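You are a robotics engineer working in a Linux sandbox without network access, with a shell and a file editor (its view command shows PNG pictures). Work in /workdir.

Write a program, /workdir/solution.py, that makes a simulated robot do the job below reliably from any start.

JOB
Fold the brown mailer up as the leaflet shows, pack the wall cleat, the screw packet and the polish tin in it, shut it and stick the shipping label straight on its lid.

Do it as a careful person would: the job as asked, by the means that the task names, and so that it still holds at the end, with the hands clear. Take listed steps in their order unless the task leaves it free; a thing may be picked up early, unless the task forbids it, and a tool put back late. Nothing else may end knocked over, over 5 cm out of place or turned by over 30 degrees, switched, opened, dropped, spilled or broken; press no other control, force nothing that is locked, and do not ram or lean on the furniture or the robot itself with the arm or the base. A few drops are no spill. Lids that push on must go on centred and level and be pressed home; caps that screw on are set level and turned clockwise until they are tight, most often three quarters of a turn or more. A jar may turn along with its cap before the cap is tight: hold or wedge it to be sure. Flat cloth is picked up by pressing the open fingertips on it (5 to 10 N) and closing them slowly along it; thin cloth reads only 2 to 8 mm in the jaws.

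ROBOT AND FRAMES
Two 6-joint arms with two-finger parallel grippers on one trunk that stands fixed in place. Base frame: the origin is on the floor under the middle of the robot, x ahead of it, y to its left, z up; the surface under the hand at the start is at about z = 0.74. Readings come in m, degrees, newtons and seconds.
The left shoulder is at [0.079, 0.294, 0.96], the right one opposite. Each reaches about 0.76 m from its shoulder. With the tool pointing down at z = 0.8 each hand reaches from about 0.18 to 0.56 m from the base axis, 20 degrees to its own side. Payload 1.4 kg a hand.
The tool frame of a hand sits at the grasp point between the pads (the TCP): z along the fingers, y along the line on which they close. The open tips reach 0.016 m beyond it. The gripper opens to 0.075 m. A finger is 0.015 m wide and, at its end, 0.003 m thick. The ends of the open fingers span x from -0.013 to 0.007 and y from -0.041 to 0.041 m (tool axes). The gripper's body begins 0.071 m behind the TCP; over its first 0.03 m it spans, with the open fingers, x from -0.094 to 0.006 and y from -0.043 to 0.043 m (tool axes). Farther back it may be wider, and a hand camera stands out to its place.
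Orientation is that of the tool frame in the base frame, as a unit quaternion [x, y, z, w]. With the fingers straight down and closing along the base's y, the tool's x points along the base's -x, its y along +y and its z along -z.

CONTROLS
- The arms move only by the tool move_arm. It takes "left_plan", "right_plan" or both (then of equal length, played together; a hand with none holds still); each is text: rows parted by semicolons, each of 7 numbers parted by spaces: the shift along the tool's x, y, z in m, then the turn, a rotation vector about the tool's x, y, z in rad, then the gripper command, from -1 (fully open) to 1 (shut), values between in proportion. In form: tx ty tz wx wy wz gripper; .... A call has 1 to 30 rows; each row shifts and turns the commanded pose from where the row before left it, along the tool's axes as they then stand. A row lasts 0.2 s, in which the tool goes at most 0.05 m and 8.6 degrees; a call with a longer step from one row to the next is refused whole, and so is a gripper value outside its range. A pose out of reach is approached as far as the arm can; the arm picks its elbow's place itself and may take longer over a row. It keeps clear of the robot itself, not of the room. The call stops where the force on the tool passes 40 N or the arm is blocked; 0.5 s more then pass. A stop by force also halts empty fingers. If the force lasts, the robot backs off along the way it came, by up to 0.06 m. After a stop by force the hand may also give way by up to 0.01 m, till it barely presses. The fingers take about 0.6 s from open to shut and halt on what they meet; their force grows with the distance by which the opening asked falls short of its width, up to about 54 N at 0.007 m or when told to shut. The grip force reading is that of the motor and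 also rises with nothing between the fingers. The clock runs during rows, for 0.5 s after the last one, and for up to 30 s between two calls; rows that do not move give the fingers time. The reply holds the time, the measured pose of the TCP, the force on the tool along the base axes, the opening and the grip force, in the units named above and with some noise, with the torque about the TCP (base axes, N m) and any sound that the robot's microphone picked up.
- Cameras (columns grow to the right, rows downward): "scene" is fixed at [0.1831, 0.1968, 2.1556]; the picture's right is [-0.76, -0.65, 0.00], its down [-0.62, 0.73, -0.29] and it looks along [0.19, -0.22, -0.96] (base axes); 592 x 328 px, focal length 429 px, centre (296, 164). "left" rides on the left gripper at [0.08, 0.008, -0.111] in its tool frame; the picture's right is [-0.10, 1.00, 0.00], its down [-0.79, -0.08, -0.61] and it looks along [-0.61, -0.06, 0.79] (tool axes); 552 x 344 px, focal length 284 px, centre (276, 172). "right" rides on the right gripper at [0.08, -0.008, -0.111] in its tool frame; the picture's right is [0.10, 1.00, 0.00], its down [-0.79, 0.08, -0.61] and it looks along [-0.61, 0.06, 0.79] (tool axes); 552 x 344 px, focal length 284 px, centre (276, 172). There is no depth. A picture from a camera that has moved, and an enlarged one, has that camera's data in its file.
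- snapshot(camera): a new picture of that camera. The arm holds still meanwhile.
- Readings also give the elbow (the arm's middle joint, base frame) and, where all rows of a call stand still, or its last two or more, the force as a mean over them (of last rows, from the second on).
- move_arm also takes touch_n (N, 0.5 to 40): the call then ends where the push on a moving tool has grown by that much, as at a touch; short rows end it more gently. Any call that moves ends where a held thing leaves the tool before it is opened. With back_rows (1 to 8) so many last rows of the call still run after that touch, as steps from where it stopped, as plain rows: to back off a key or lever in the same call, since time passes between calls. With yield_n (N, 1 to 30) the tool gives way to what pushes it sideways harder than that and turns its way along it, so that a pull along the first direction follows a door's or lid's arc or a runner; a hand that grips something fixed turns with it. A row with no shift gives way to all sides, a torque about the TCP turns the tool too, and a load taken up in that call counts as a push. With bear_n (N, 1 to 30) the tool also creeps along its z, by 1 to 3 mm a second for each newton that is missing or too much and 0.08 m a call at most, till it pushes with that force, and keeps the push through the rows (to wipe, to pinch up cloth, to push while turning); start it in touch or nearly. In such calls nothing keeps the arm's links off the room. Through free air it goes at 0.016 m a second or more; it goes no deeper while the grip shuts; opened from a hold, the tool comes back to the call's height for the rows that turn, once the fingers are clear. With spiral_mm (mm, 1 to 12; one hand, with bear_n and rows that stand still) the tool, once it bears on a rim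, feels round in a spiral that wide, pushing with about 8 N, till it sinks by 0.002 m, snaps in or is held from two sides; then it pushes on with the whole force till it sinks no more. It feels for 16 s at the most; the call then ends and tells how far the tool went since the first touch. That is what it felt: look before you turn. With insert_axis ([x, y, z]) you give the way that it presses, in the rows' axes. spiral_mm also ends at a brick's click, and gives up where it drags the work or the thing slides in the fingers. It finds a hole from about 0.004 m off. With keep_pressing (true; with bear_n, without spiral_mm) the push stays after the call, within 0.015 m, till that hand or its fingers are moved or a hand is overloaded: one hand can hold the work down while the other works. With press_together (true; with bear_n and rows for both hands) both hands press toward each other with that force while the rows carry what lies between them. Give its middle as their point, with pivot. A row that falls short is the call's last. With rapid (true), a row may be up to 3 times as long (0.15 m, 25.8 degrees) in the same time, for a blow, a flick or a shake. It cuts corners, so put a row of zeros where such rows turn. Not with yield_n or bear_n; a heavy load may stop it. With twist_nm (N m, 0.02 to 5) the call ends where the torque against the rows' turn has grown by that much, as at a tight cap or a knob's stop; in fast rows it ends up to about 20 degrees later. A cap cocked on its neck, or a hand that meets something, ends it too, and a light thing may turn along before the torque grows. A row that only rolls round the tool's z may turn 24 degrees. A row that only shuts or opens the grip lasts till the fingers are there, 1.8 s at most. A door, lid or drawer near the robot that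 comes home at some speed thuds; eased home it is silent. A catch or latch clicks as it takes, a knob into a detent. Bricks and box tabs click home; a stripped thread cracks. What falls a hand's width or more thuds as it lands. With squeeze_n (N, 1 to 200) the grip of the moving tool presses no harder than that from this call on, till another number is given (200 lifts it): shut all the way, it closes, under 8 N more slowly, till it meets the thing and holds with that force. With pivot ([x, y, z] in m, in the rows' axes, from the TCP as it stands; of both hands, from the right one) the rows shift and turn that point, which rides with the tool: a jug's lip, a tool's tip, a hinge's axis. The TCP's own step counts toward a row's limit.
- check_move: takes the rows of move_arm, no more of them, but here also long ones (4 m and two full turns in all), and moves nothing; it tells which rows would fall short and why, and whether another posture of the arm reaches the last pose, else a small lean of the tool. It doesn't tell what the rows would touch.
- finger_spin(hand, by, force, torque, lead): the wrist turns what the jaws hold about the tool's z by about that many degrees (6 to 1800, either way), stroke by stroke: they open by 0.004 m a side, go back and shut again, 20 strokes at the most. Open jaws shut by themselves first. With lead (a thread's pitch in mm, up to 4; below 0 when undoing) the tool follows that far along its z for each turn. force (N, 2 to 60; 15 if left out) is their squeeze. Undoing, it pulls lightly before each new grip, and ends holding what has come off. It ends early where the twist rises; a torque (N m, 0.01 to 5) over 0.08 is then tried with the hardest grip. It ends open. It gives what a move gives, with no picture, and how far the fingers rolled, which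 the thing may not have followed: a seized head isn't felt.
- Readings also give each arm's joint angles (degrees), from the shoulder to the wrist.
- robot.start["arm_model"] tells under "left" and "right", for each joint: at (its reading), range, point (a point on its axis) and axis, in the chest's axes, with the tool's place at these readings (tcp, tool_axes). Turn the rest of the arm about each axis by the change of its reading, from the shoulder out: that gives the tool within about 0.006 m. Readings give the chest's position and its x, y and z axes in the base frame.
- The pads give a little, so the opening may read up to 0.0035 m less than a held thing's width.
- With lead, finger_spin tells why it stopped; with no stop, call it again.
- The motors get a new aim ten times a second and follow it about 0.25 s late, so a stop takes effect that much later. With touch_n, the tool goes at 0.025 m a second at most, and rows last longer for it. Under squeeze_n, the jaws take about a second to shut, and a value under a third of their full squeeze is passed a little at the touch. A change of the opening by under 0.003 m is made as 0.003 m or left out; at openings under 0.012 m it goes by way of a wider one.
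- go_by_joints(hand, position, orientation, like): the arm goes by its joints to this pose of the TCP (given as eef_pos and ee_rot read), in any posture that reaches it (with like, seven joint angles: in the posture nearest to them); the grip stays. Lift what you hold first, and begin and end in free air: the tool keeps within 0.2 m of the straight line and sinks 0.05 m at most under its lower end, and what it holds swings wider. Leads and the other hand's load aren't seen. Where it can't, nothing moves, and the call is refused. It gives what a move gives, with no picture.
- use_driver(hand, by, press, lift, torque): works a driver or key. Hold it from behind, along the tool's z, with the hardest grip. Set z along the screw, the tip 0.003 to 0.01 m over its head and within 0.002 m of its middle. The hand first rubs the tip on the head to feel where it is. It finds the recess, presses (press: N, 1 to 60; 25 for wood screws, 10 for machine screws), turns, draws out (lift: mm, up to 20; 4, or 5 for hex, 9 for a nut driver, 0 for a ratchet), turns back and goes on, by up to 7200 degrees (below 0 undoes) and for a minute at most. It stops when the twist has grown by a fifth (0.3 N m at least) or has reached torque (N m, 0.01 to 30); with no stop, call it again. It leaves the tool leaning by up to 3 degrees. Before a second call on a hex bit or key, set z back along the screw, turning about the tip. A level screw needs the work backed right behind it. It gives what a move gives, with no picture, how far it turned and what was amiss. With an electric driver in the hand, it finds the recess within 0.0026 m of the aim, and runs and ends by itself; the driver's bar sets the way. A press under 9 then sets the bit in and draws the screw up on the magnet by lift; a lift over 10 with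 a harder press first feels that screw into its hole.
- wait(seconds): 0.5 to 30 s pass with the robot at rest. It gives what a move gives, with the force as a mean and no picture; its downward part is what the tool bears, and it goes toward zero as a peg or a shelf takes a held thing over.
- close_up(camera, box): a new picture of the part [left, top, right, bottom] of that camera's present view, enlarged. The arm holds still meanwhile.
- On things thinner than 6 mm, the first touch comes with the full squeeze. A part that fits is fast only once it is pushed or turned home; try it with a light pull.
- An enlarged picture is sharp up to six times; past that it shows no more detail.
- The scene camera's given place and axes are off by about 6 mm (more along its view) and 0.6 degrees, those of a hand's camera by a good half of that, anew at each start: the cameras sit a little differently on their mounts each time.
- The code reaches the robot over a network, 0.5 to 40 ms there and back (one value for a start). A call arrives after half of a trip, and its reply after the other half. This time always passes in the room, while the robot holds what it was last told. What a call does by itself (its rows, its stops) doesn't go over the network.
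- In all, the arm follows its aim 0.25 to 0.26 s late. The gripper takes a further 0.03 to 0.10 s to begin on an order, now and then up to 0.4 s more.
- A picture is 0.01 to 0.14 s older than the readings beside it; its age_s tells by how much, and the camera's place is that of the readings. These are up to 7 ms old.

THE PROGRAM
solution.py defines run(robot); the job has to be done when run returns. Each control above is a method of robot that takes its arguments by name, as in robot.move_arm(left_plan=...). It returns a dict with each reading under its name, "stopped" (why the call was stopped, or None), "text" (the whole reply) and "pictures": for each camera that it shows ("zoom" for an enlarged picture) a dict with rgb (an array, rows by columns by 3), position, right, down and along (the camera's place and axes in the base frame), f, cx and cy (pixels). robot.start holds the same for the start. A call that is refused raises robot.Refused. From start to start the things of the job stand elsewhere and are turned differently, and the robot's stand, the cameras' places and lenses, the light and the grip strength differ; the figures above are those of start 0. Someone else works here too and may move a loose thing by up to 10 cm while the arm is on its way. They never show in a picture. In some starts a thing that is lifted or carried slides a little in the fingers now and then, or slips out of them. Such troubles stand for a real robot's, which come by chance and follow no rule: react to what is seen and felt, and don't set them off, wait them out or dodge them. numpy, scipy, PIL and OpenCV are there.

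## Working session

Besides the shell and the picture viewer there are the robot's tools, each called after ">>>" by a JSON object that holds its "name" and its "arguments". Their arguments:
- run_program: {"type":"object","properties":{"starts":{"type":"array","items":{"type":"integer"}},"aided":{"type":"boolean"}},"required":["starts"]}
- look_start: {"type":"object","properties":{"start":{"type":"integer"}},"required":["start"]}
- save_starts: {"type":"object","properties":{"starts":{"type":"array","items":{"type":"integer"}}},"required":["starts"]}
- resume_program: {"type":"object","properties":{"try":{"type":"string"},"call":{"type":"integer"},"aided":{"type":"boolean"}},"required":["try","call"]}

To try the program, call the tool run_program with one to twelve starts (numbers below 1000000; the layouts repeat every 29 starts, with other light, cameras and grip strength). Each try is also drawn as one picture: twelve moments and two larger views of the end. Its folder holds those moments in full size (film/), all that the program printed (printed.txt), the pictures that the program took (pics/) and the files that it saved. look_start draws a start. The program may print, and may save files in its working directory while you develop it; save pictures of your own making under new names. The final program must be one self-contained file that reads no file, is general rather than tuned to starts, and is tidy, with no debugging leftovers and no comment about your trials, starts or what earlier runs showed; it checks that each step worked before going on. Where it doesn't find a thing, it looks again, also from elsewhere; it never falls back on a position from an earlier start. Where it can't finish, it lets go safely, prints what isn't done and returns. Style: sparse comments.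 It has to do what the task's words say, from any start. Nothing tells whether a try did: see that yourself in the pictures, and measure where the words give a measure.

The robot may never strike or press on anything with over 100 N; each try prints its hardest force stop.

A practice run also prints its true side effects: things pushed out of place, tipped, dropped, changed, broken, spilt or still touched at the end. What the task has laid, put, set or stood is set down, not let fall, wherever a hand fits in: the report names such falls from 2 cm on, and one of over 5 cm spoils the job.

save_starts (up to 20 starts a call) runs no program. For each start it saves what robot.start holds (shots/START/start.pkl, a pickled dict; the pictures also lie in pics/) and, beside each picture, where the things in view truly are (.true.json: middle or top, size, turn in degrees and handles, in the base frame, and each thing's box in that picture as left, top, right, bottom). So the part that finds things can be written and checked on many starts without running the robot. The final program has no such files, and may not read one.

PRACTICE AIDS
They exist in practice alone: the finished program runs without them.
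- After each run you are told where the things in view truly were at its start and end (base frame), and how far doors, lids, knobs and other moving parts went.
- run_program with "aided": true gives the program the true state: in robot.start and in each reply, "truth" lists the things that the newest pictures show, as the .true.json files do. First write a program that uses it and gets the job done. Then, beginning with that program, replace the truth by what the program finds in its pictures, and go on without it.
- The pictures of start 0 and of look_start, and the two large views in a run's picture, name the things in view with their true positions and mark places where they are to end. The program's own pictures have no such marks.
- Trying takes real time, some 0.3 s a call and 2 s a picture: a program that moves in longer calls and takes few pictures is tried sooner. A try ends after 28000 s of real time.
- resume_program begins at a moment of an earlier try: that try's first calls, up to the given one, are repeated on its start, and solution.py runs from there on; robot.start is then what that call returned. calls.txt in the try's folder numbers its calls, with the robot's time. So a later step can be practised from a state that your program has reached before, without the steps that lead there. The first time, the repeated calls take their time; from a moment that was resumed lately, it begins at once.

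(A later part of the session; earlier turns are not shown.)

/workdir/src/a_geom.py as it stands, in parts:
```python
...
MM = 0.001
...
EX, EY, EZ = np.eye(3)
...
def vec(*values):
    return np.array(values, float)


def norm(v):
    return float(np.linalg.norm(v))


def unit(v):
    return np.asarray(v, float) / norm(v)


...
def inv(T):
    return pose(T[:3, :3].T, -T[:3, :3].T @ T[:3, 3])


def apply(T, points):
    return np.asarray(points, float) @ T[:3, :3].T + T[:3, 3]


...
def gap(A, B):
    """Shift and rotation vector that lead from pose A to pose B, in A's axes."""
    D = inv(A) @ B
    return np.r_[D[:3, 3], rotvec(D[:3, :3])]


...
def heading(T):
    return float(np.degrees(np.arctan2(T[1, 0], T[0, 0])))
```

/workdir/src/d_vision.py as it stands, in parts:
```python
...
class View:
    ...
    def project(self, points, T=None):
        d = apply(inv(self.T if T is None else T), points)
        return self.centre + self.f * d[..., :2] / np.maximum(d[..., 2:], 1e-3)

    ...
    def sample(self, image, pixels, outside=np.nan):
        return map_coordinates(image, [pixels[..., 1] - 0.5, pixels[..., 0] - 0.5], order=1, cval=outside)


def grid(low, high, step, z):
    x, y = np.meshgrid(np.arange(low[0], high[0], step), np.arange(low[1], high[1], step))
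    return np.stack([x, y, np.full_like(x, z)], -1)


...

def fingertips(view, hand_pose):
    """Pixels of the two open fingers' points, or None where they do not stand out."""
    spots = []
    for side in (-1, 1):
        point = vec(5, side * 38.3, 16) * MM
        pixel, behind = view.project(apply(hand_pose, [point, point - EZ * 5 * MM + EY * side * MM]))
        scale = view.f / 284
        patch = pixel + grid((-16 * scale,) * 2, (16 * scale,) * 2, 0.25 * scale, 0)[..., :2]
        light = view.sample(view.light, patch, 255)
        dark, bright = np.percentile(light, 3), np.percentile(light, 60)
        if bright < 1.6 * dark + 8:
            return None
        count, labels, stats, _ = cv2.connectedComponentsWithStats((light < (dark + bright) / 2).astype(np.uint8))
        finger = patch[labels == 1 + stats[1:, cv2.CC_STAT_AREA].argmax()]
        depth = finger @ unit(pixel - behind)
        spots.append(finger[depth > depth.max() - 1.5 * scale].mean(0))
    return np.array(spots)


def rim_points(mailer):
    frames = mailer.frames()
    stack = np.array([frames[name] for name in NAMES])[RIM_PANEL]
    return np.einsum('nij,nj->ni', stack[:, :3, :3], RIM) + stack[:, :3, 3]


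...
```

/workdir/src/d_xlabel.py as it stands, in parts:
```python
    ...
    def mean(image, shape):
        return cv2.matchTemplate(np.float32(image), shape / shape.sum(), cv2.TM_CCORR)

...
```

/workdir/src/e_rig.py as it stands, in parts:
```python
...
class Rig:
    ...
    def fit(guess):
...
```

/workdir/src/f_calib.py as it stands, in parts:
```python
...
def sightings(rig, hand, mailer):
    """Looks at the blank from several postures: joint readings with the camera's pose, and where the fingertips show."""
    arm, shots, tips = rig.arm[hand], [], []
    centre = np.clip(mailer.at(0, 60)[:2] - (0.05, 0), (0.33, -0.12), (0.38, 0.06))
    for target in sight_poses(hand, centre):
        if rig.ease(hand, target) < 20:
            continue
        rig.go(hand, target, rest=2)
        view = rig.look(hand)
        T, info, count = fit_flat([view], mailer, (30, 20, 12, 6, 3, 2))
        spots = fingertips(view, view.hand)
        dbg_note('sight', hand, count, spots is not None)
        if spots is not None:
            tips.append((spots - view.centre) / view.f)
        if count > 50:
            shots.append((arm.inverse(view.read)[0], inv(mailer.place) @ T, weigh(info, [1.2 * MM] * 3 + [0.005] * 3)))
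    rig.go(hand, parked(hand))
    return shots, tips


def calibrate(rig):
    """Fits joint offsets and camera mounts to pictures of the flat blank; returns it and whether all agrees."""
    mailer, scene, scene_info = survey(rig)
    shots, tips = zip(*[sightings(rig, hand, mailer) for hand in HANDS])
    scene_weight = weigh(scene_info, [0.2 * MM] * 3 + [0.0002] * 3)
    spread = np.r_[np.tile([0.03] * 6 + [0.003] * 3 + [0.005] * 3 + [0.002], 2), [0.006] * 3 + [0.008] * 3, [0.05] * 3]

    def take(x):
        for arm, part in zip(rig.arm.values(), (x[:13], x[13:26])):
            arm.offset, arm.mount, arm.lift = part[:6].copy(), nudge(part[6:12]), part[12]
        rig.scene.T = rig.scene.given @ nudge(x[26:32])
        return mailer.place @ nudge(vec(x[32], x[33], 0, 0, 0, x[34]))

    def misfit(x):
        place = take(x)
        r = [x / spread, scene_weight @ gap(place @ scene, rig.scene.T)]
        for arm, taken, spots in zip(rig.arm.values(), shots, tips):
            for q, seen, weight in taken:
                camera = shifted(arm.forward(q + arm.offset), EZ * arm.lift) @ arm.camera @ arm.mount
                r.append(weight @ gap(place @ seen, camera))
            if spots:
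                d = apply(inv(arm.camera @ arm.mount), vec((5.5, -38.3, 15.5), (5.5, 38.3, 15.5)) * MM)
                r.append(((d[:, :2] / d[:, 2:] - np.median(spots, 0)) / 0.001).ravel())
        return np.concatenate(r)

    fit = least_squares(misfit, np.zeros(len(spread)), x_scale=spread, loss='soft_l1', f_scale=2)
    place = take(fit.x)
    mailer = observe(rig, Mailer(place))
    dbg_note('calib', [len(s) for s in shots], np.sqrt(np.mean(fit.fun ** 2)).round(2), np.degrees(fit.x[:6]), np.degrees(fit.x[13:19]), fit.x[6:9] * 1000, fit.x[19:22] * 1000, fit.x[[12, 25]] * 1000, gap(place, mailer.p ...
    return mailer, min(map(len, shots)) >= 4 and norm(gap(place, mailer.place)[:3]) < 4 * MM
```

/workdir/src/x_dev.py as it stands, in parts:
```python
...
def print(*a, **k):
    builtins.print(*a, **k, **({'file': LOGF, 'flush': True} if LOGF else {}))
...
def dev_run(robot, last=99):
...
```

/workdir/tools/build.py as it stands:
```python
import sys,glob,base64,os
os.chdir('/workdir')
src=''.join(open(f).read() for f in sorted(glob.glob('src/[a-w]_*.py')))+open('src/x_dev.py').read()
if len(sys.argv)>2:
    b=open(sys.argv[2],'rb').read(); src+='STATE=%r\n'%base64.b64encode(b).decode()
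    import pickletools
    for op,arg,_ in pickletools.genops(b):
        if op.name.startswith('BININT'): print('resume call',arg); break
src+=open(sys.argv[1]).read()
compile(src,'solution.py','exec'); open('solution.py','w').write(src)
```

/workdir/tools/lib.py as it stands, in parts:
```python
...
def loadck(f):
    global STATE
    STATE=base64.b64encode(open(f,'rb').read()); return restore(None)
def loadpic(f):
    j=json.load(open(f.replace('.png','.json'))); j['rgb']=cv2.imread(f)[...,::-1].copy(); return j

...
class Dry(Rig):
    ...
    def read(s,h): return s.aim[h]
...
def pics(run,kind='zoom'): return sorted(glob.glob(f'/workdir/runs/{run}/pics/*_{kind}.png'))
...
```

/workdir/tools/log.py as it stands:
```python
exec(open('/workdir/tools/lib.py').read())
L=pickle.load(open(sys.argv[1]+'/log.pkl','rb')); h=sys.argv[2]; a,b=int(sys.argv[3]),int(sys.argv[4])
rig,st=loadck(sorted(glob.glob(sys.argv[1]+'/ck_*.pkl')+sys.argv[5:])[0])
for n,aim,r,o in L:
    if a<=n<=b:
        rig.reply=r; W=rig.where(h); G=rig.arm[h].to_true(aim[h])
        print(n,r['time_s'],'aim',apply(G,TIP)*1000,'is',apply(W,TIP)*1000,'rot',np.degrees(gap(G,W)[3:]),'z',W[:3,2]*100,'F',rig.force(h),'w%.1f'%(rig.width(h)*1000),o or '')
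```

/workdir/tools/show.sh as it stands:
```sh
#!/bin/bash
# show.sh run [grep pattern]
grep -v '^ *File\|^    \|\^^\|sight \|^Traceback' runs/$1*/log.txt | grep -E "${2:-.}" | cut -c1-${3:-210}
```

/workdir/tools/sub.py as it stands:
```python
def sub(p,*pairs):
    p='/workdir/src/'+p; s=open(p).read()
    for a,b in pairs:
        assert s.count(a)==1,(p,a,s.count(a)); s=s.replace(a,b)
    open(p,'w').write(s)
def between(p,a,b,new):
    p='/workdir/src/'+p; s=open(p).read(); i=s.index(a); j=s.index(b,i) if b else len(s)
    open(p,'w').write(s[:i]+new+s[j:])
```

```bash
cd /workdir && cat > /tmp/e.py <<'E'
exec(open('tools/sub.py').read())
between('d_vision.py','def fingertips(','def rim_points(','''def fingertips(views):
    """Where a hand's camera sees the two open fingers' points, which stay dark in all of its views."""
    view, spots = views[0], []
    steady = np.percentile([view.light for view in views], 65, axis=0)
    for side in (-1, 1):
        point = vec(5, side * 38.3, 16) * MM
        pixel, behind = view.project(apply(view.hand, [point, point - EZ * 5 * MM + EY * side * MM]))
        scale = view.f / 284
        patch = pixel + grid((-32 * scale,) * 2, (32 * scale,) * 2, 0.25 * scale, 0)[..., :2]
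        light = view.sample(steady, patch, 255)
        dark = light < np.percentile(light, (2, 60)).mean()
        _, parts, stats, _ = cv2.connectedComponentsWithStats(np.uint8(dark))
        finger = patch[parts == 1 + stats[1:, cv2.CC_STAT_AREA].argmax()]
        depth = finger @ unit(pixel - behind)
        spots.append(finger[depth > depth.max() - 1.5 * scale].mean(0))
    return (np.array(spots) - view.centre) / view.f


''')
sub('f_calib.py',
('arm, shots, tips = rig.arm[hand], [], []','arm, shots, views = rig.arm[hand], [], []'),
('''        spots = fingertips(view, view.hand)
        dbg_note('sight', hand, count, spots is not None)
        if spots is not None:
            tips.append((spots - view.centre) / view.f)
''','''        views.append(view)
        dbg_note('sight', hand, count)
'''),
('    return shots, tips\n','    return shots, fingertips(views)\n'),
('''            if spots:
                d = apply(inv(arm.camera @ arm.mount), vec((5.5, -38.3, 15.5), (5.5, 38.3, 15.5)) * MM)
                r.append(((d[:, :2] / d[:, 2:] - np.median(spots, 0)) / 0.001).ravel())
''','''            d = apply(inv(arm.camera @ arm.mount), vec((5.5, -38.3, 15.5), (5.5, 38.3, 15.5)) * MM)
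            r.append(((d[:, :2] / d[:, 2:] - spots) / 0.001).ravel())
'''),
('[0.03] * 6 + [0.003] * 3 + [0.005] * 3 + [0.002]','[0.03] * 6 + [0.0035, 0.0035, 0.006] + [0.005] * 3 + [0.002]'),
('''    return mailer, min(map(len, shots)) >= 4 and norm(gap(place, mailer.place)[:3]) < 4 * MM''',
 '''    return mailer, min(map(len, shots)) >= 4 and np.mean(fit.fun ** 2) < 2 and norm(gap(place, mailer.place)[:3]) < 4 * MM'''))
E
python3 /tmp/e.py; cat > tools/recal.py <<'E'
exec(open('/workdir/tools/lib.py').read())
def dbg_note(*a):
    if a[0]=='calib': builtins.print(*map(short,a))
class Fake:
    def __init__(s,run):
        s.run=run; s.q={k:pics(run,k)[(k!='zoom'):] for k in ('scene','zoom','left','right')}
        first=int(os.path.basename(s.q['left'][0])[:3])
        for k in ('scene','zoom'):
            before=[f for f in s.q[k] if int(os.path.basename(f)[:3])<first]; s.q[k]=s.q[k][len(before)-1:]
    def snapshot(s,camera): return {'pictures':{camera:loadpic(s.q[camera].pop(0))}}
    def close_up(s,camera,box): return {'pictures':{'zoom':loadpic(s.q['zoom'].pop(0))}}
for run in sys.argv[1:]:
    rig,st=loadck(f'runs/{run}/ck_1.pkl'); rig.robot=Fake(run)
    for a in rig.arm.values(): a.offset=np.zeros(6); a.lift=0; a.mount=np.eye(4)
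    rig.scene.T=rig.scene.given; rig.move=lambda *a,**k:None
    m,ok=calibrate(rig); builtins.print(run,ok,m.place[:2,3]*1000,heading(m.place), gap(rig.scene.given,rig.scene.T)*1000)
E
python3 tools/recal.py 080_start0 080_start1 080_start2 080_start3; grep -h 'calib\|seen' runs/080_start*/log.txt | grep -B1 calib
```

```text
calib [8, 8] 0.73 [-0.2  0.1  0.3  0.3  0.5 -4. ] [-0.6  0.  -0.  -0.5 -2.6 -2. ] [-0.5  0.6  0.7] [ 6.1 -3.9  8. ] [ 0.4 -0. ] [-0.  -0.   0.   0.   0.   0.2]
080_start0 True [421.3 -67. ] -72.82664680822114 [ 1.3  1.3 -3.   2.7 -0.3 -6. ]
calib [8, 8] 0.82 [ 0.9 -0.6  0.9 -1.7 -0.7 -2. ] [-1.4  0.2  0.8  1.5  0.3  0.1] [-2.1 -3.5 -1.6] [0.  0.3 6.2] [-0.1  0.6] [-0.   0.1  0.   0.   0.   0.6]
080_start1 True [400.   34.5] -126.26446471462837 [ 2.  -1.8  6.2  5.7  1.6 21. ]
calib [8, 8] 0.70 [-0.3  0.4 -0.   0.4 -0.5 -2.4] [-0.1 -0.6  1.  -0.5  1.   2.8] [ 0.6 -1.4  6.3] [3.8 1.5 6. ] [ 0.5 -0.6] [-0.1 -0.   0.   0.   0.  -0.1]
080_start2 True [410.4 -55.4] -107.1013047340881 [  4.1   6.4  -1.2   2.6   1.  -10.2]
calib [8, 8] 0.87 [-1.3  0.6  0.8  3.6  0.7 -3.3] [-0.7 -0.4  1.1  1.4 -3.9  1.8] [-2.2 -5.2 -3. ] [-1.5  0.9 -3. ] [0.1 1. ] [ 0.1  0.   0.   0.   0.  -0.1]
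080_start3 True [ 423.9 -106.1] -62.12605760821089 [  2.2   4.3   7.9  -0.   -5.9 -13.3]
[44] seen [418.  -70.2] -73.2 0.82 | (421 -71 -73 0) 
[44] calib [8, 8] 3.1 [ 0.3  0.   0.4  0.2  0.5 -3.9] [-0.9  0.4  0.8 -1.6 -2.7  7.7] [-0.6  0.5  0.8] [-11.9   3.5  -2.1] [ 0.4 -5.1] [-0.  -0.   0.   0.   0.   0.2]
--
[44] seen [400.1  34.5] -126.3 0.86 | (402 41 -125 0) 
[44] calib [8, 8] 0.84 [ 0.9 -0.6  0.9 -1.8 -0.7 -2. ] [-1.3  0.2  0.8  1.5  0.3  0.1] [-2.1 -3.5 -1.8] [0.  0.3 6.3] [-0.1  0.7] [-0.   0.1  0.   0.   0.   0.6]
--
[47] seen [410.4 -55.4] -107.1 0.92 | (412 -55 -107 0) 
[47] calib [8, 8] 0.74 [-0.3  0.4 -0.   0.4 -0.5 -2.4] [-0.1 -0.6  0.9 -0.5  1.   2.8] [ 0.6 -1.4  6.2] [3.8 1.5 6.1] [ 0.5 -0.6] [-0.1 -0.   0.   0.   0.  -0.1]
--
[47] seen [ 424.  -106.1] -62.1 0.86 | (435 -114 -63 0) 
[47] calib [8, 8] 0.88 [-1.3  0.6  0.8  3.6  0.7 -3.3] [-0.7 -0.4  1.1  1.4 -3.9  1.8] [-2.2 -5.1 -3.1] [-1.5  0.9 -2.9] [0. 1.] [ 0.1  0.   0.   0.   0.  -0.1]
```

```bash
cd /workdir && tools/show.sh 080_start3 '.' 190 | awk 'NR<30 || /label|plan|ready|pinched|STOP|Trouble|CK/' | head -70; python3 tools/log.py runs/080_start3 right 483 491
```

```text
[5] label 0.68 [ 424.4 -470.9] -103.1
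[8] label 0.99 [ 424.6 -469.9] -103.0
[12] survey 0.89 390
[47] seen [ 424.  -106.1] -62.1 0.86 | (435 -114 -63 0) 
[47] calib [8, 8] 0.88 [-1.3  0.6  0.8  3.6  0.7 -3.3] [-0.7 -0.4  1.1  1.4 -3.9  1.8] [-2.2 -5.1 -3.1] [-1.5  0.9 -2.9] [0. 1.] [ 0.1  0.   0.   0.   0.  -0.1]
CK 1 47 t 51.9
[50]    cleat 0.87 [405.9 186.1] 68 | [419. 179. 748.] -112.0
[50]   packet 0.95 [396.3 299.7] 111 | [418. 289. 748.] 111.0
[50]   sh tin 0.88 [538.3 202. ] 93 | [552. 193. 748.] 167.0
[51] seen [ 424.  -106.1] -62.1 0.86 | (435 -114 -63 0) 
[51] stage screw packet [345. 307.]
[53]   packet 0.96 [396.5 298.9] 112 | [418. 289. 748.] 111.0
[55] low [-8.2  1.2 -0.4] [-7.8 -0.4 17.1]
[56] held 47.3
[61] set [-0.4  0.6  1.6] [-0.6 -0.7  3.5]
[66]    cleat 0.87 [405.8 186.1] 68 | [419. 179. 748.] -112.0
[66]   packet 0.95 [350.6 311. ] 90 | [374. 298. 748.] 90.0
[66]   sh tin 0.88 [538.3 202. ] 93 | [552. 193. 748.] 167.0
[67] seen [ 423.9 -106.1] -62.1 0.85 | (435 -114 -63 0) 
[67] stage wall cleat [475. 317.]
[69]    cleat 0.92 [401.5 189.6] 69 | [419. 179. 748.] -112.0
[71] low [-0.4 -1.1  0.5] [-0.6  0.3  2.4]
[72] held 39.0
Looking again, as the wall cleat is not in the fingers
[78]    cleat 0.87 [396.5 191.3] 68 | [418. 177. 748.] -112.0
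[78]   packet 0.95 [351.  309.9] 90 | [374. 298. 748.] 90.0
[78]   sh tin 0.88 [538.3 202.2] 99 | [552. 193. 748.] 167.0
[79] seen [ 423.9 -106.1] -62.1 0.86 | (435 -114 -63 0) 
[79] stage wall cleat [475. 317.]
  [85] STOPPED stopped in row 4 (left hand): the held thing left the tool; the commanded pose is now the measured one
  [99] STOPPED stopped in row 4 (left hand): the held thing left the tool; the commanded pose is now the measured one
CK 2 170 t 234.1
CK 3 219 t 342.7
CK 4 292 t 509.3
CK 5 342 t 592.2
CK 6 402 t 687.1
CK 7 460 t 814.9
CK 8 477 t 863.7
[480] label 0.64 [ 427.3 -461.4] -102.4
[483] label 1.00 [ 427.2 -461.3] -102.4
[484] plan 90 0 45 45 0.00 [377.6  -4.1] -88.2
[487] ready [  0.8 -37.2  -7.5] [-2.4  1.   2.6] 31.0 None
  [490] STOPPED stopped in row 5 (right hand): the force on the tool passed its limit at 40 N (the readings are from after the stop); the commanded pose is now the measured one
 label
<run_path>.Trouble: stopped in row 5 (right hand): the force on the tool passed its limit at 40 N (the readings are from after the stop); the commanded pose is now the measured one
484 868.8 aim [ 270. -320.  960.] is [ 269.1 -318.7  961.3] rot [0.5 0.3 2.3] z [  -0.6   -0.8 -100. ] F [-3.   0.6 -0.7] w0.0 
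485 873.2 aim [ 363.5 -447.3  875.2] is [ 361.5 -448.7  875.5] rot [-0.2  0.9  1.1] z [ 68.4 -16.6 -71. ] F [-0.2  0.3  2.5] w31.0 
486 874.5 aim [ 373.9 -449.6  824.6] is [ 373.1 -451.   825.3] rot [-0.3  0.6  0.6] z [ 68.4 -16.1 -71.1] F [-1.7 -0.4  3.3] w31.0 
487 875.6 aim [ 391.2 -453.4  807. ] is [ 390.6 -454.1  807.5] rot [-0.2  0.2  0.2] z [ 68.7 -15.5 -71. ] F [-2.4  1.   2.6] w31.0 
488 878.8 aim [ 402.3 -455.8  828.6] is [ 400.8 -457.6  826.8] rot [-0.6  0.6  0.2] z [ 68.1 -16.  -71.5] F [-1.2 -0.  -2.6] w28.1 
489 880.5 aim [ 403.8 -456.2  833.7] is [ 406.2 -458.9  836.3] rot [0.6 0.5 0. ] z [ 69.6 -16.3 -69.9] F [-1.   0.1 -2.2] w12.2 
490 881.8 aim [ 397.9 -457.4  828.6] is [ 397.9 -457.4  828.6] rot [0. 0. 0.] z [ 67.5 -15.9 -72.1] F [-8.7  1.6  9.2] w0.2 
```

```bash
cd /workdir && for d in runs/*; do if [ -f $d/ck_1.pkl ] && [ -f $d/log.txt ] && grep -q calib $d/log.txt; then echo -n "$(basename $d) "; fi; done; echo; grep -l 'calib' runs/*/printed.txt | tr '\n' ' '; du -sh runs; df -h . | tail -1
```

```text
070_start5 070_start6 072_start5 072_start6 075_start5 075_start6 077_start5 077_start6 080_start0 080_start1 080_start2 080_start3 
runs/008_start16/printed.txt 866M	runs
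/dev/vda        252G  2.4G   79G   3% /
```

```bash
cd /workdir && cat > src/x2.py <<'E'
def run(robot):
    dev_run(robot, 1)
E
python3 tools/build.py src/x2.py
```

```text
(no output)
```

>>> {"name": "run_program", "arguments": {"starts": [4,7,8,9,10,11,12,14,17,20,22,25], "aided": true}}

```text
start 4: the program ran to its end; ended at 53 s after 47 calls; force stops 0; side effects: none; picture: runs/081_start4/film.png
truly, at the start (base frame, m): brown mailer middle [0.292, -0.035, 0.741], turned -84.0 degrees; wall cleat middle [0.231, 0.339, 0.748], turned 93.0 degrees; brown mailer inside top [0.296, -0.034, 0.743], turned -84.0 degrees; screw packet middle [0.437, 0.225, 0.748], turned 112.0 degrees; polish tin middle [0.393, 0.343, 0.748], turned -48.0 degrees; shipping label middle [0.402, -0.331, 0.815], turned -116.0 degrees; brown mailer right outer wall middle [0.306, -0.172, 0.741], turned to 0.0 degrees (shut 90.0, open 0.0); brown mailer back wall middle [0.392, -0.025, 0.741], turned to -0.0 degrees (shut 90.0, open 0.0); brown mailer right back ear middle [0.404, -0.153, 0.741], turned to 0.0 degrees (shut 90.0, open 0.0); brown mailer right wall top middle [0.31, -0.21, 0.741], turned to 0.0 degrees (shut 90.0, open 0.0); brown mailer front wall middle [0.193, -0.045, 0.741], turned to 0.0 degrees (shut 90.0, open 0.0); brown mailer right front ear middle [0.207, -0.174, 0.741], turned to -0.0 degrees (shut 90.0, open 0.0); brown mailer right inner wall middle [0.314, -0.247, 0.741], turned to 0.0 degrees (shut 90.0, open 0.0); brown mailer left inner wall middle [0.27, 0.177, 0.741], turned to 0.0 degrees (shut 90.0, open 0.0); brown mailer left wall top middle [0.274, 0.14, 0.741], turned to 0.0 degrees (shut 90.0, open 0.0);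 brown mailer right lid wing middle [0.503, -0.132, 0.741], turned to 0.0 degrees (shut 90.0, open 0.0)
truly, at the end (base frame, m): brown mailer middle [0.292, -0.035, 0.741], turned -84.0 degrees; wall cleat middle [0.231, 0.339, 0.748], turned 93.0 degrees; brown mailer inside top [0.296, -0.034, 0.743], turned -84.0 degrees; screw packet middle [0.437, 0.225, 0.748], turned 112.0 degrees; polish tin middle [0.393, 0.343, 0.748], turned -48.0 degrees; shipping label middle [0.402, -0.331, 0.815], turned -116.0 degrees; brown mailer right inner wall middle [0.314, -0.247, 0.741], turned to 0.0 degrees (shut 90.0, open 0.0); label feeder middle [0.432, -0.345, 0.777], turned -116.0 degrees; brown mailer right wall top middle [0.31, -0.21, 0.741], turned to 0.0 degrees (shut 90.0, open 0.0); brown mailer left inner wall middle [0.27, 0.177, 0.741], turned to 0.0 degrees (shut 90.0, open 0.0); brown mailer right outer wall middle [0.306, -0.172, 0.741], turned to 0.0 degrees (shut 90.0, open 0.0); brown mailer right front ear middle [0.207, -0.174, 0.741], turned to -0.0 degrees (shut 90.0, open 0.0); brown mailer left wall top middle [0.274, 0.14, 0.741], turned to 0.0 degrees (shut 90.0, open 0.0); brown mailer right back ear middle [0.404, -0.153, 0.741], turned to 0.0 degrees (shut 90.0, open 0.0); brown mailer left outer wall middle [0.278, 0.102, 0.741], turned to 0.0 degrees (shut 90.0, open 0.0); fence lock lever middle [0.54, 0.51, 0.935], turned to -0.0 degrees (shut 0.0, open 75.0)
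truly, parts that move: brown mailer right outer wall turns from 90 (shut) to 0 (open) degrees: 0 at the start, 0 to 0 on the way, 0 at the end; brown mailer back wall turns from 90 (shut) to 0 (open) degrees: -0 at the start, -0 to -0 on the way, -0 at the end; brown mailer right back ear turns from 90 (shut) to 0 (open) degrees: 0 at the start, 0 to 0 on the way, 0 at the end; brown mailer right wall top turns from 90 (shut) to 0 (open) degrees: 0 at the start, 0 to 0 on the way, 0 at the end; brown mailer front wall turns from 90 (shut) to 0 (open) degrees: 0 at the start, 0 to 0 on the way, 0 at the end; brown mailer right front ear turns from 90 (shut) to 0 (open) degrees: -0 at the start, -0 to -0 on the way, -0 at the end; brown mailer right inner wall turns from 90 (shut) to 0 (open) degrees: 0 at the start, 0 to 0 on the way, 0 at the end; brown mailer left inner wall turns from 90 (shut) to 0 (open) degrees: 0 at the start, 0 to 0 on the way, 0 at the end
DONE 47

start 7: the program ran to its end; ended at 7 s after 12 calls; force stops 0; side effects: none; picture: runs/081_start7/film.png
truly, at the start (base frame, m): brown mailer middle [0.376, -0.009, 0.741], turned -108.0 degrees; wall cleat middle [0.611, 0.212, 0.748], turned 127.0 degrees; brown mailer inside top [0.38, -0.01, 0.743], turned -108.0 degrees; screw packet middle [0.474, 0.35, 0.748], turned 19.0 degrees; polish tin middle [0.328, 0.372, 0.748], turned 16.0 degrees; shipping label middle [0.447, -0.383, 0.815], turned -107.0 degrees; brown mailer right outer wall middle [0.333, -0.14, 0.741], turned to 0.0 degrees (shut 90.0, open 0.0); brown mailer right front ear middle [0.242, -0.101, 0.741], turned to -0.0 degrees (shut 90.0, open 0.0); brown mailer right wall top middle [0.321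, -0.176, 0.741], turned to 0.0 degrees (shut 90.0, open 0.0); brown mailer front wall middle [0.281, 0.022, 0.741], turned to 0.0 degrees (shut 90.0, open 0.0); brown mailer right inner wall middle [0.31, -0.212, 0.741], turned to 0.0 degrees (shut 90.0, open 0.0); brown mailer right back ear middle [0.43, -0.163, 0.741], turned to 0.0 degrees (shut 90.0, open 0.0); brown mailer back wall middle [0.471, -0.04, 0.741], turned to -0.0 degrees (shut 90.0, open 0.0); brown mailer left front ear middle [0.323, 0.145, 0.741], turned to -0.0 degrees (shut 90.0, open 0.0); brown mailer left inner wall middle [0.443, 0.193, 0.741], turned to 0.0 degrees (shut 90.0, open 0.0); brown mailer left wall top middle [0.431, 0.158, 0.741], turned to 0.0 degrees (shut 90.0, open 0.0)
truly, at the end (base frame, m): brown mailer middle [0.376, -0.009, 0.741], turned -108.0 degrees; wall cleat middle [0.611, 0.212, 0.748], turned 127.0 degrees; brown mailer inside top [0.38, -0.01, 0.743], turned -108.0 degrees; screw packet middle [0.474, 0.35, 0.748], turned 19.0 degrees; polish tin middle [0.328, 0.372, 0.748], turned 16.0 degrees; shipping label middle [0.447, -0.383, 0.815], turned -107.0 degrees; brown mailer front wall middle [0.281, 0.022, 0.741], turned to 0.0 degrees (shut 90.0, open 0.0); brown mailer right front ear middle [0.242, -0.101, 0.741], turned to -0.0 degrees (shut 90.0, open 0.0); brown mailer left front ear middle [0.323, 0.145, 0.741], turned to -0.0 degrees (shut 90.0, open 0.0); brown mailer right outer wall middle [0.333, -0.14, 0.741], turned to 0.0 degrees (shut 90.0, open 0.0); brown mailer right wall top middle [0.321, -0.176, 0.741], turned to 0.0 degrees (shut 90.0, open 0.0); brown mailer left inner wall middle [0.443, 0.193, 0.741], turned to 0.0 degrees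 (shut 90.0, open 0.0); brown mailer left wall top middle [0.431, 0.158, 0.741], turned to 0.0 degrees (shut 90.0, open 0.0); brown mailer right inner wall middle [0.31, -0.212, 0.741], turned to 0.0 degrees (shut 90.0, open 0.0); brown mailer left outer wall middle [0.419, 0.122, 0.741], turned to 0.0 degrees (shut 90.0, open 0.0); brown mailer back wall middle [0.471, -0.04, 0.741], turned to -0.0 degrees (shut 90.0, open 0.0)
truly, parts that move: brown mailer right outer wall turns from 90 (shut) to 0 (open) degrees: 0 at the start, 0 to 0 on the way, 0 at the end; brown mailer right front ear turns from 90 (shut) to 0 (open) degrees: -0 at the start, -0 to -0 on the way, -0 at the end; brown mailer right wall top turns from 90 (shut) to 0 (open) degrees: 0 at the start, 0 to 0 on the way, 0 at the end; brown mailer front wall turns from 90 (shut) to 0 (open) degrees: 0 at the start, 0 to 0 on the way, 0 at the end; brown mailer right inner wall turns from 90 (shut) to 0 (open) degrees: 0 at the start, 0 to 0 on the way, 0 at the end; brown mailer right back ear turns from 90 (shut) to 0 (open) degrees: 0 at the start, 0 to 0 on the way, 0 at the end; brown mailer back wall turns from 90 (shut) to 0 (open) degrees: -0 at the start, -0 to -0 on the way, -0 at the end; brown mailer left front ear turns from 90 (shut) to 0 (open) degrees: -0 at the start, -0 to -0 on the way, -0 at the end
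FAILED look_round 9 Trouble('a pose was out of reach')

start 8: the program ran to its end; ended at 7 s after 12 calls; force stops 0; side effects: none; picture: runs/081_start8/film.png
truly, at the start (base frame, m): brown mailer middle [0.543, 0.027, 0.741], turned 131.0 degrees; wall cleat middle [0.387, 0.327, 0.748], turned 152.0 degrees; brown mailer inside top [0.54, 0.025, 0.743], turned 131.0 degrees; screw packet middle [0.661, 0.216, 0.748], turned -34.0 degrees; polish tin middle [0.506, 0.339, 0.748], turned 169.0 degrees; shipping label middle [0.537, -0.392, 0.815], turned -74.0 degrees; brown mailer right lid wing middle [0.314, -0.014, 0.741], turned to 0.0 degrees (shut 90.0, open 0.0); brown mailer tuck flap middle [0.32, -0.164, 0.741], turned to -0.0 degrees (shut 90.0, open 0.0); brown mailer right inner wall middle [0.403, 0.189, 0.741], turned to 0.0 degrees (shut 90.0, open 0.0); brown mailer lid middle [0.392, -0.102, 0.741], turned to 0.0 degrees (shut 90.0, open 0.0); brown mailer right back ear middle [0.383, 0.061, 0.741], turned to 0.0 degrees (shut 90.0, open 0.0); brown mailer right wall top middle [0.428, 0.16, 0.741], turned to 0.0 degrees (shut 90.0, open 0.0); brown mailer right outer wall middle [0.453, 0.132, 0.741], turned to 0.0 degrees (shut 90.0, open 0.0); brown mailer back wall middle [0.467, -0.038, 0.741], turned to -0.0 degrees (shut 90.0, open 0.0); brown mailer left lid wing middle [0.469, -0.192, 0.741], turned to 0.0 degrees (shut 90.0, open 0.0); brown mailer right front ear middle [0.533, 0.19, 0.741], turned to -0.0 degrees (shut 90.0, open 0.0)
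truly, at the end (base frame, m): brown mailer middle [0.543, 0.027, 0.741], turned 131.0 degrees; wall cleat middle [0.387, 0.327, 0.748], turned 152.0 degrees; brown mailer inside top [0.54, 0.025, 0.743], turned 131.0 degrees; screw packet middle [0.661, 0.216, 0.748], turned -34.0 degrees; polish tin middle [0.506, 0.339, 0.748], turned 169.0 degrees; shipping label middle [0.537, -0.392, 0.815], turned -74.0 degrees; brown mailer right lid wing middle [0.314, -0.014, 0.741], turned to 0.0 degrees (shut 90.0, open 0.0); brown mailer right inner wall middle [0.403, 0.189, 0.741], turned to 0.0 degrees (shut 90.0, open 0.0); brown mailer tuck flap middle [0.32, -0.164, 0.741], turned to -0.0 degrees (shut 90.0, open 0.0); brown mailer lid middle [0.392, -0.102, 0.741], turned to 0.0 degrees (shut 90.0, open 0.0); brown mailer right back ear middle [0.383, 0.061, 0.741], turned to 0.0 degrees (shut 90.0, open 0.0); brown mailer right wall top middle [0.428, 0.16, 0.741], turned to 0.0 degrees (shut 90.0, open 0.0); brown mailer back wall middle [0.467, -0.038, 0.741], turned to -0.0 degrees (shut 90.0, open 0.0); brown mailer right outer wall middle [0.453, 0.132, 0.741], turned to 0.0 degrees (shut 90.0, open 0.0); brown mailer left lid wing middle [0.469, -0.192, 0.741], turned to 0.0 degrees (shut 90.0, open 0.0); brown mailer right front ear middle [0.533, 0.19, 0.741], turned to -0.0 degrees (shut 90.0, open 0.0)
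truly, parts that move: brown mailer right lid wing turns from 90 (shut) to 0 (open) degrees: 0 at the start, 0 to 0 on the way, 0 at the end; brown mailer tuck flap turns from 90 (shut) to 0 (open) degrees: -0 at the start, -0 to -0 on the way, -0 at the end; brown mailer right inner wall turns from 90 (shut) to 0 (open) degrees: 0 at the start, 0 to 0 on the way, 0 at the end; brown mailer lid turns from 90 (shut) to 0 (open) degrees: 0 at the start, 0 to 0 on the way, 0 at the end; brown mailer right back ear turns from 90 (shut) to 0 (open) degrees: 0 at the start, 0 to 0 on the way, 0 at the end; brown mailer right wall top turns from 90 (shut) to 0 (open) degrees: 0 at the start, 0 to 0 on the way, 0 at the end; brown mailer right outer wall turns from 90 (shut) to 0 (open) degrees: 0 at the start, 0 to 0 on the way, 0 at the end; brown mailer back wall turns from 90 (shut) to 0 (open) degrees: -0 at the start, -0 to -0 on the way, -0 at the end
FAILED look_round 9 Trouble('a pose was out of reach')

start 9: the program ran to its end; ended at 7 s after 12 calls; force stops 0; side effects: none; picture: runs/081_start9/film.png
truly, at the start (base frame, m): brown mailer middle [0.383, -0.011, 0.741], turned -97.0 degrees; wall cleat middle [0.359, 0.33, 0.748], turned -104.0 degrees; brown mailer inside top [0.387, -0.011, 0.743], turned -97.0 degrees; screw packet middle [0.615, 0.358, 0.748], turned 31.0 degrees; polish tin middle [0.493, 0.355, 0.748], turned -54.0 degrees; shipping label middle [0.331, -0.395, 0.815], turned -73.0 degrees; brown mailer right front ear middle [0.269, -0.127, 0.741], turned to -0.0 degrees (shut 90.0, open 0.0); brown mailer right outer wall middle [0.366, -0.148, 0.741], turned to 0.0 degrees (shut 90.0, open 0.0); brown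 mailer front wall middle [0.284, 0.001, 0.741], turned to 0.0 degrees (shut 90.0, open 0.0); brown mailer right wall top middle [0.361, -0.185, 0.741], turned to 0.0 degrees (shut 90.0, open 0.0); brown mailer right inner wall middle [0.357, -0.222, 0.741], turned to 0.0 degrees (shut 90.0, open 0.0); brown mailer right back ear middle [0.465, -0.152, 0.741], turned to 0.0 degrees (shut 90.0, open 0.0); brown mailer back wall middle [0.482, -0.023, 0.741], turned to -0.0 degrees (shut 90.0, open 0.0); brown mailer left front ear middle [0.301, 0.13, 0.741], turned to -0.0 degrees (shut 90.0, open 0.0); brown mailer left outer wall middle [0.4, 0.126, 0.741], turned to 0.0 degrees (shut 90.0, open 0.0); brown mailer right lid wing middle [0.566, -0.153, 0.741], turned to 0.0 degrees (shut 90.0, open 0.0)
truly, at the end (base frame, m): brown mailer middle [0.383, -0.011, 0.741], turned -97.0 degrees; wall cleat middle [0.359, 0.33, 0.748], turned -104.0 degrees; brown mailer inside top [0.387, -0.011, 0.743], turned -97.0 degrees; screw packet middle [0.615, 0.358, 0.748], turned 31.0 degrees; polish tin middle [0.493, 0.355, 0.748], turned -54.0 degrees; shipping label middle [0.331, -0.395, 0.815], turned -73.0 degrees; brown mailer front wall middle [0.284, 0.001, 0.741], turned to 0.0 degrees (shut 90.0, open 0.0); brown mailer right front ear middle [0.269, -0.127, 0.741], turned to -0.0 degrees (shut 90.0, open 0.0); brown mailer left inner wall middle [0.409, 0.201, 0.741], turned to 0.0 degrees (shut 90.0, open 0.0); brown mailer left front ear middle [0.301, 0.13, 0.741], turned to -0.0 degrees (shut 90.0, open 0.0); brown mailer right outer wall middle [0.366, -0.148, 0.741], turned to 0.0 degrees (shut 90.0, open 0.0); brown mailer left wall top middle [0.404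, 0.164, 0.741], turned to 0.0 degrees (shut 90.0, open 0.0); brown mailer right wall top middle [0.361, -0.185, 0.741], turned to 0.0 degrees (shut 90.0, open 0.0); brown mailer left outer wall middle [0.4, 0.126, 0.741], turned to 0.0 degrees (shut 90.0, open 0.0); brown mailer right inner wall middle [0.357, -0.222, 0.741], turned to 0.0 degrees (shut 90.0, open 0.0); brown mailer back wall middle [0.482, -0.023, 0.741], turned to -0.0 degrees (shut 90.0, open 0.0)
truly, parts that move: brown mailer right front ear turns from 90 (shut) to 0 (open) degrees: -0 at the start, -0 to -0 on the way, -0 at the end; brown mailer right outer wall turns from 90 (shut) to 0 (open) degrees: 0 at the start, 0 to 0 on the way, 0 at the end; brown mailer front wall turns from 90 (shut) to 0 (open) degrees: 0 at the start, 0 to 0 on the way, 0 at the end; brown mailer right wall top turns from 90 (shut) to 0 (open) degrees: 0 at the start, 0 to 0 on the way, 0 at the end; brown mailer right inner wall turns from 90 (shut) to 0 (open) degrees: 0 at the start, 0 to 0 on the way, 0 at the end; brown mailer right back ear turns from 90 (shut) to 0 (open) degrees: 0 at the start, 0 to 0 on the way, 0 at the end; brown mailer back wall turns from 90 (shut) to 0 (open) degrees: -0 at the start, -0 to -0 on the way, -0 at the end; brown mailer left front ear turns from 90 (shut) to 0 (open) degrees: -0 at the start, -0 to -0 on the way, -0 at the end
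FAILED look_round 9 Trouble('a pose was out of reach')

start 10: the program ran to its end; ended at 7 s after 12 calls; force stops 0; side effects: none; picture: runs/081_start10/film.png
truly, at the start (base frame, m): brown mailer middle [0.388, 0.006, 0.741], turned -122.0 degrees; wall cleat middle [0.347, 0.298, 0.748], turned 88.0 degrees; brown mailer inside top [0.391, 0.004, 0.743], turned -122.0 degrees; screw packet middle [0.644, 0.172, 0.748], turned -167.0 degrees; polish tin middle [0.584, 0.317, 0.748], turned -95.0 degrees; shipping label middle [0.418, -0.39, 0.815], turned -94.0 degrees; brown mailer right outer wall middle [0.315, -0.111, 0.741], turned to 0.0 degrees (shut 90.0, open 0.0); brown mailer left front ear middle [0.372, 0.168, 0.741], turned to -0.0 degrees (shut 90.0, open 0.0); brown mailer right wall top middle [0.295, -0.143, 0.741], turned to 0.0 degrees (shut 90.0, open 0.0); brown mailer right inner wall middle [0.275, -0.175, 0.741], turned to 0.0 degrees (shut 90.0, open 0.0); brown mailer right front ear middle [0.235, -0.052, 0.741], turned to -0.0 degrees (shut 90.0, open 0.0); brown mailer right back ear middle [0.403, -0.156, 0.741], turned to 0.0 degrees (shut 90.0, open 0.0); brown mailer left outer wall middle [0.46, 0.123, 0.741], turned to 0.0 degrees (shut 90.0, open 0.0); brown mailer front wall middle [0.303, 0.059, 0.741], turned to 0.0 degrees (shut 90.0, open 0.0); brown mailer left wall top middle [0.48, 0.156, 0.741], turned to 0.0 degrees (shut 90.0, open 0.0); brown mailer left inner wall middle [0.5, 0.187, 0.741], turned to 0.0 degrees (shut 90.0, open 0.0)
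truly, at the end (base frame, m): brown mailer middle [0.388, 0.006, 0.741], turned -122.0 degrees; wall cleat middle [0.347, 0.298, 0.748], turned 88.0 degrees; brown mailer inside top [0.391, 0.004, 0.743], turned -122.0 degrees; screw packet middle [0.644, 0.172, 0.748], turned -167.0 degrees; polish tin middle [0.584, 0.317, 0.748], turned -95.0 degrees; shipping label middle [0.418, -0.39, 0.815], turned -94.0 degrees; brown mailer right front ear middle [0.235, -0.052, 0.741], turned to -0.0 degrees (shut 90.0, open 0.0); brown mailer right outer wall middle [0.315, -0.111, 0.741], turned to 0.0 degrees (shut 90.0, open 0.0); brown mailer right wall top middle [0.295, -0.143, 0.741], turned to 0.0 degrees (shut 90.0, open 0.0); brown mailer front wall middle [0.303, 0.059, 0.741], turned to 0.0 degrees (shut 90.0, open 0.0); brown mailer left front ear middle [0.372, 0.168, 0.741], turned to -0.0 degrees (shut 90.0, open 0.0); brown mailer right inner wall middle [0.275, -0.175, 0.741], turned to 0.0 degrees (shut 90.0, open 0.0); brown mailer right back ear middle [0.403, -0.156, 0.741], turned to 0.0 degrees (shut 90.0, open 0.0); brown mailer back wall middle [0.473, -0.047, 0.741], turned to -0.0 degrees (shut 90.0, open 0.0); brown mailer left inner wall middle [0.5, 0.187, 0.741], turned to 0.0 degrees (shut 90.0, open 0.0); brown mailer left wall top middle [0.48, 0.156, 0.741], turned to 0.0 degrees (shut 90.0, open 0.0)
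truly, parts that move: brown mailer right outer wall turns from 90 (shut) to 0 (open) degrees: 0 at the start, 0 to 0 on the way, 0 at the end; brown mailer left front ear turns from 90 (shut) to 0 (open) degrees: -0 at the start, -0 to -0 on the way, -0 at the end; brown mailer right wall top turns from 90 (shut) to 0 (open) degrees: 0 at the start, 0 to 0 on the way, 0 at the end; brown mailer right inner wall turns from 90 (shut) to 0 (open) degrees: 0 at the start, 0 to 0 on the way, 0 at the end; brown mailer right front ear turns from 90 (shut) to 0 (open) degrees: -0 at the start, -0 to -0 on the way, -0 at the end; brown mailer right back ear turns from 90 (shut) to 0 (open) degrees: 0 at the start, 0 to 0 on the way, 0 at the end; brown mailer left outer wall turns from 90 (shut) to 0 (open) degrees: 0 at the start, 0 to 0 on the way, 0 at the end; brown mailer front wall turns from 90 (shut) to 0 (open) degrees: 0 at the start, 0 to 0 on the way, 0 at the end
FAILED look_round 9 Trouble('a pose was out of reach')

start 11: the program ran to its end; ended at 6 s after 12 calls; force stops 0; side effects: none; picture: runs/081_start11/film.png
truly, at the start (base frame, m): brown mailer middle [0.49, -0.072, 0.741], turned 62.0 degrees; wall cleat middle [0.38, 0.352, 0.748], turned 88.0 degrees; brown mailer inside top [0.486, -0.071, 0.743], turned 62.0 degrees; screw packet middle [0.516, 0.238, 0.748], turned -106.0 degrees; polish tin middle [0.411, 0.249, 0.748], turned 123.0 degrees; shipping label middle [0.428, -0.39, 0.815], turned -64.0 degrees; label feeder middle [0.458, -0.375, 0.777], turned -64.0 degrees; brown mailer left inner wall middle [0.391, -0.261, 0.741], turned to 0.0 degrees (shut 90.0, open 0.0); brown mailer left wall top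 middle [0.408, -0.228, 0.741], turned to 0.0 degrees (shut 90.0, open 0.0); brown mailer left outer wall middle [0.426, -0.195, 0.741], turned to 0.0 degrees (shut 90.0, open 0.0); fence lock lever middle [0.64, 0.51, 0.935], turned to -0.0 degrees (shut 0.0, open 75.0); brown mailer left back ear middle [0.342, -0.141, 0.741], turned to 0.0 degrees (shut 90.0, open 0.0); brown mailer left front ear middle [0.517, -0.233, 0.741], turned to -0.0 degrees (shut 90.0, open 0.0); brown mailer left lid wing middle [0.259, -0.084, 0.741], turned to 0.0 degrees (shut 90.0, open 0.0); brown mailer right lid wing middle [0.368, 0.125, 0.741], turned to 0.0 degrees (shut 90.0, open 0.0)
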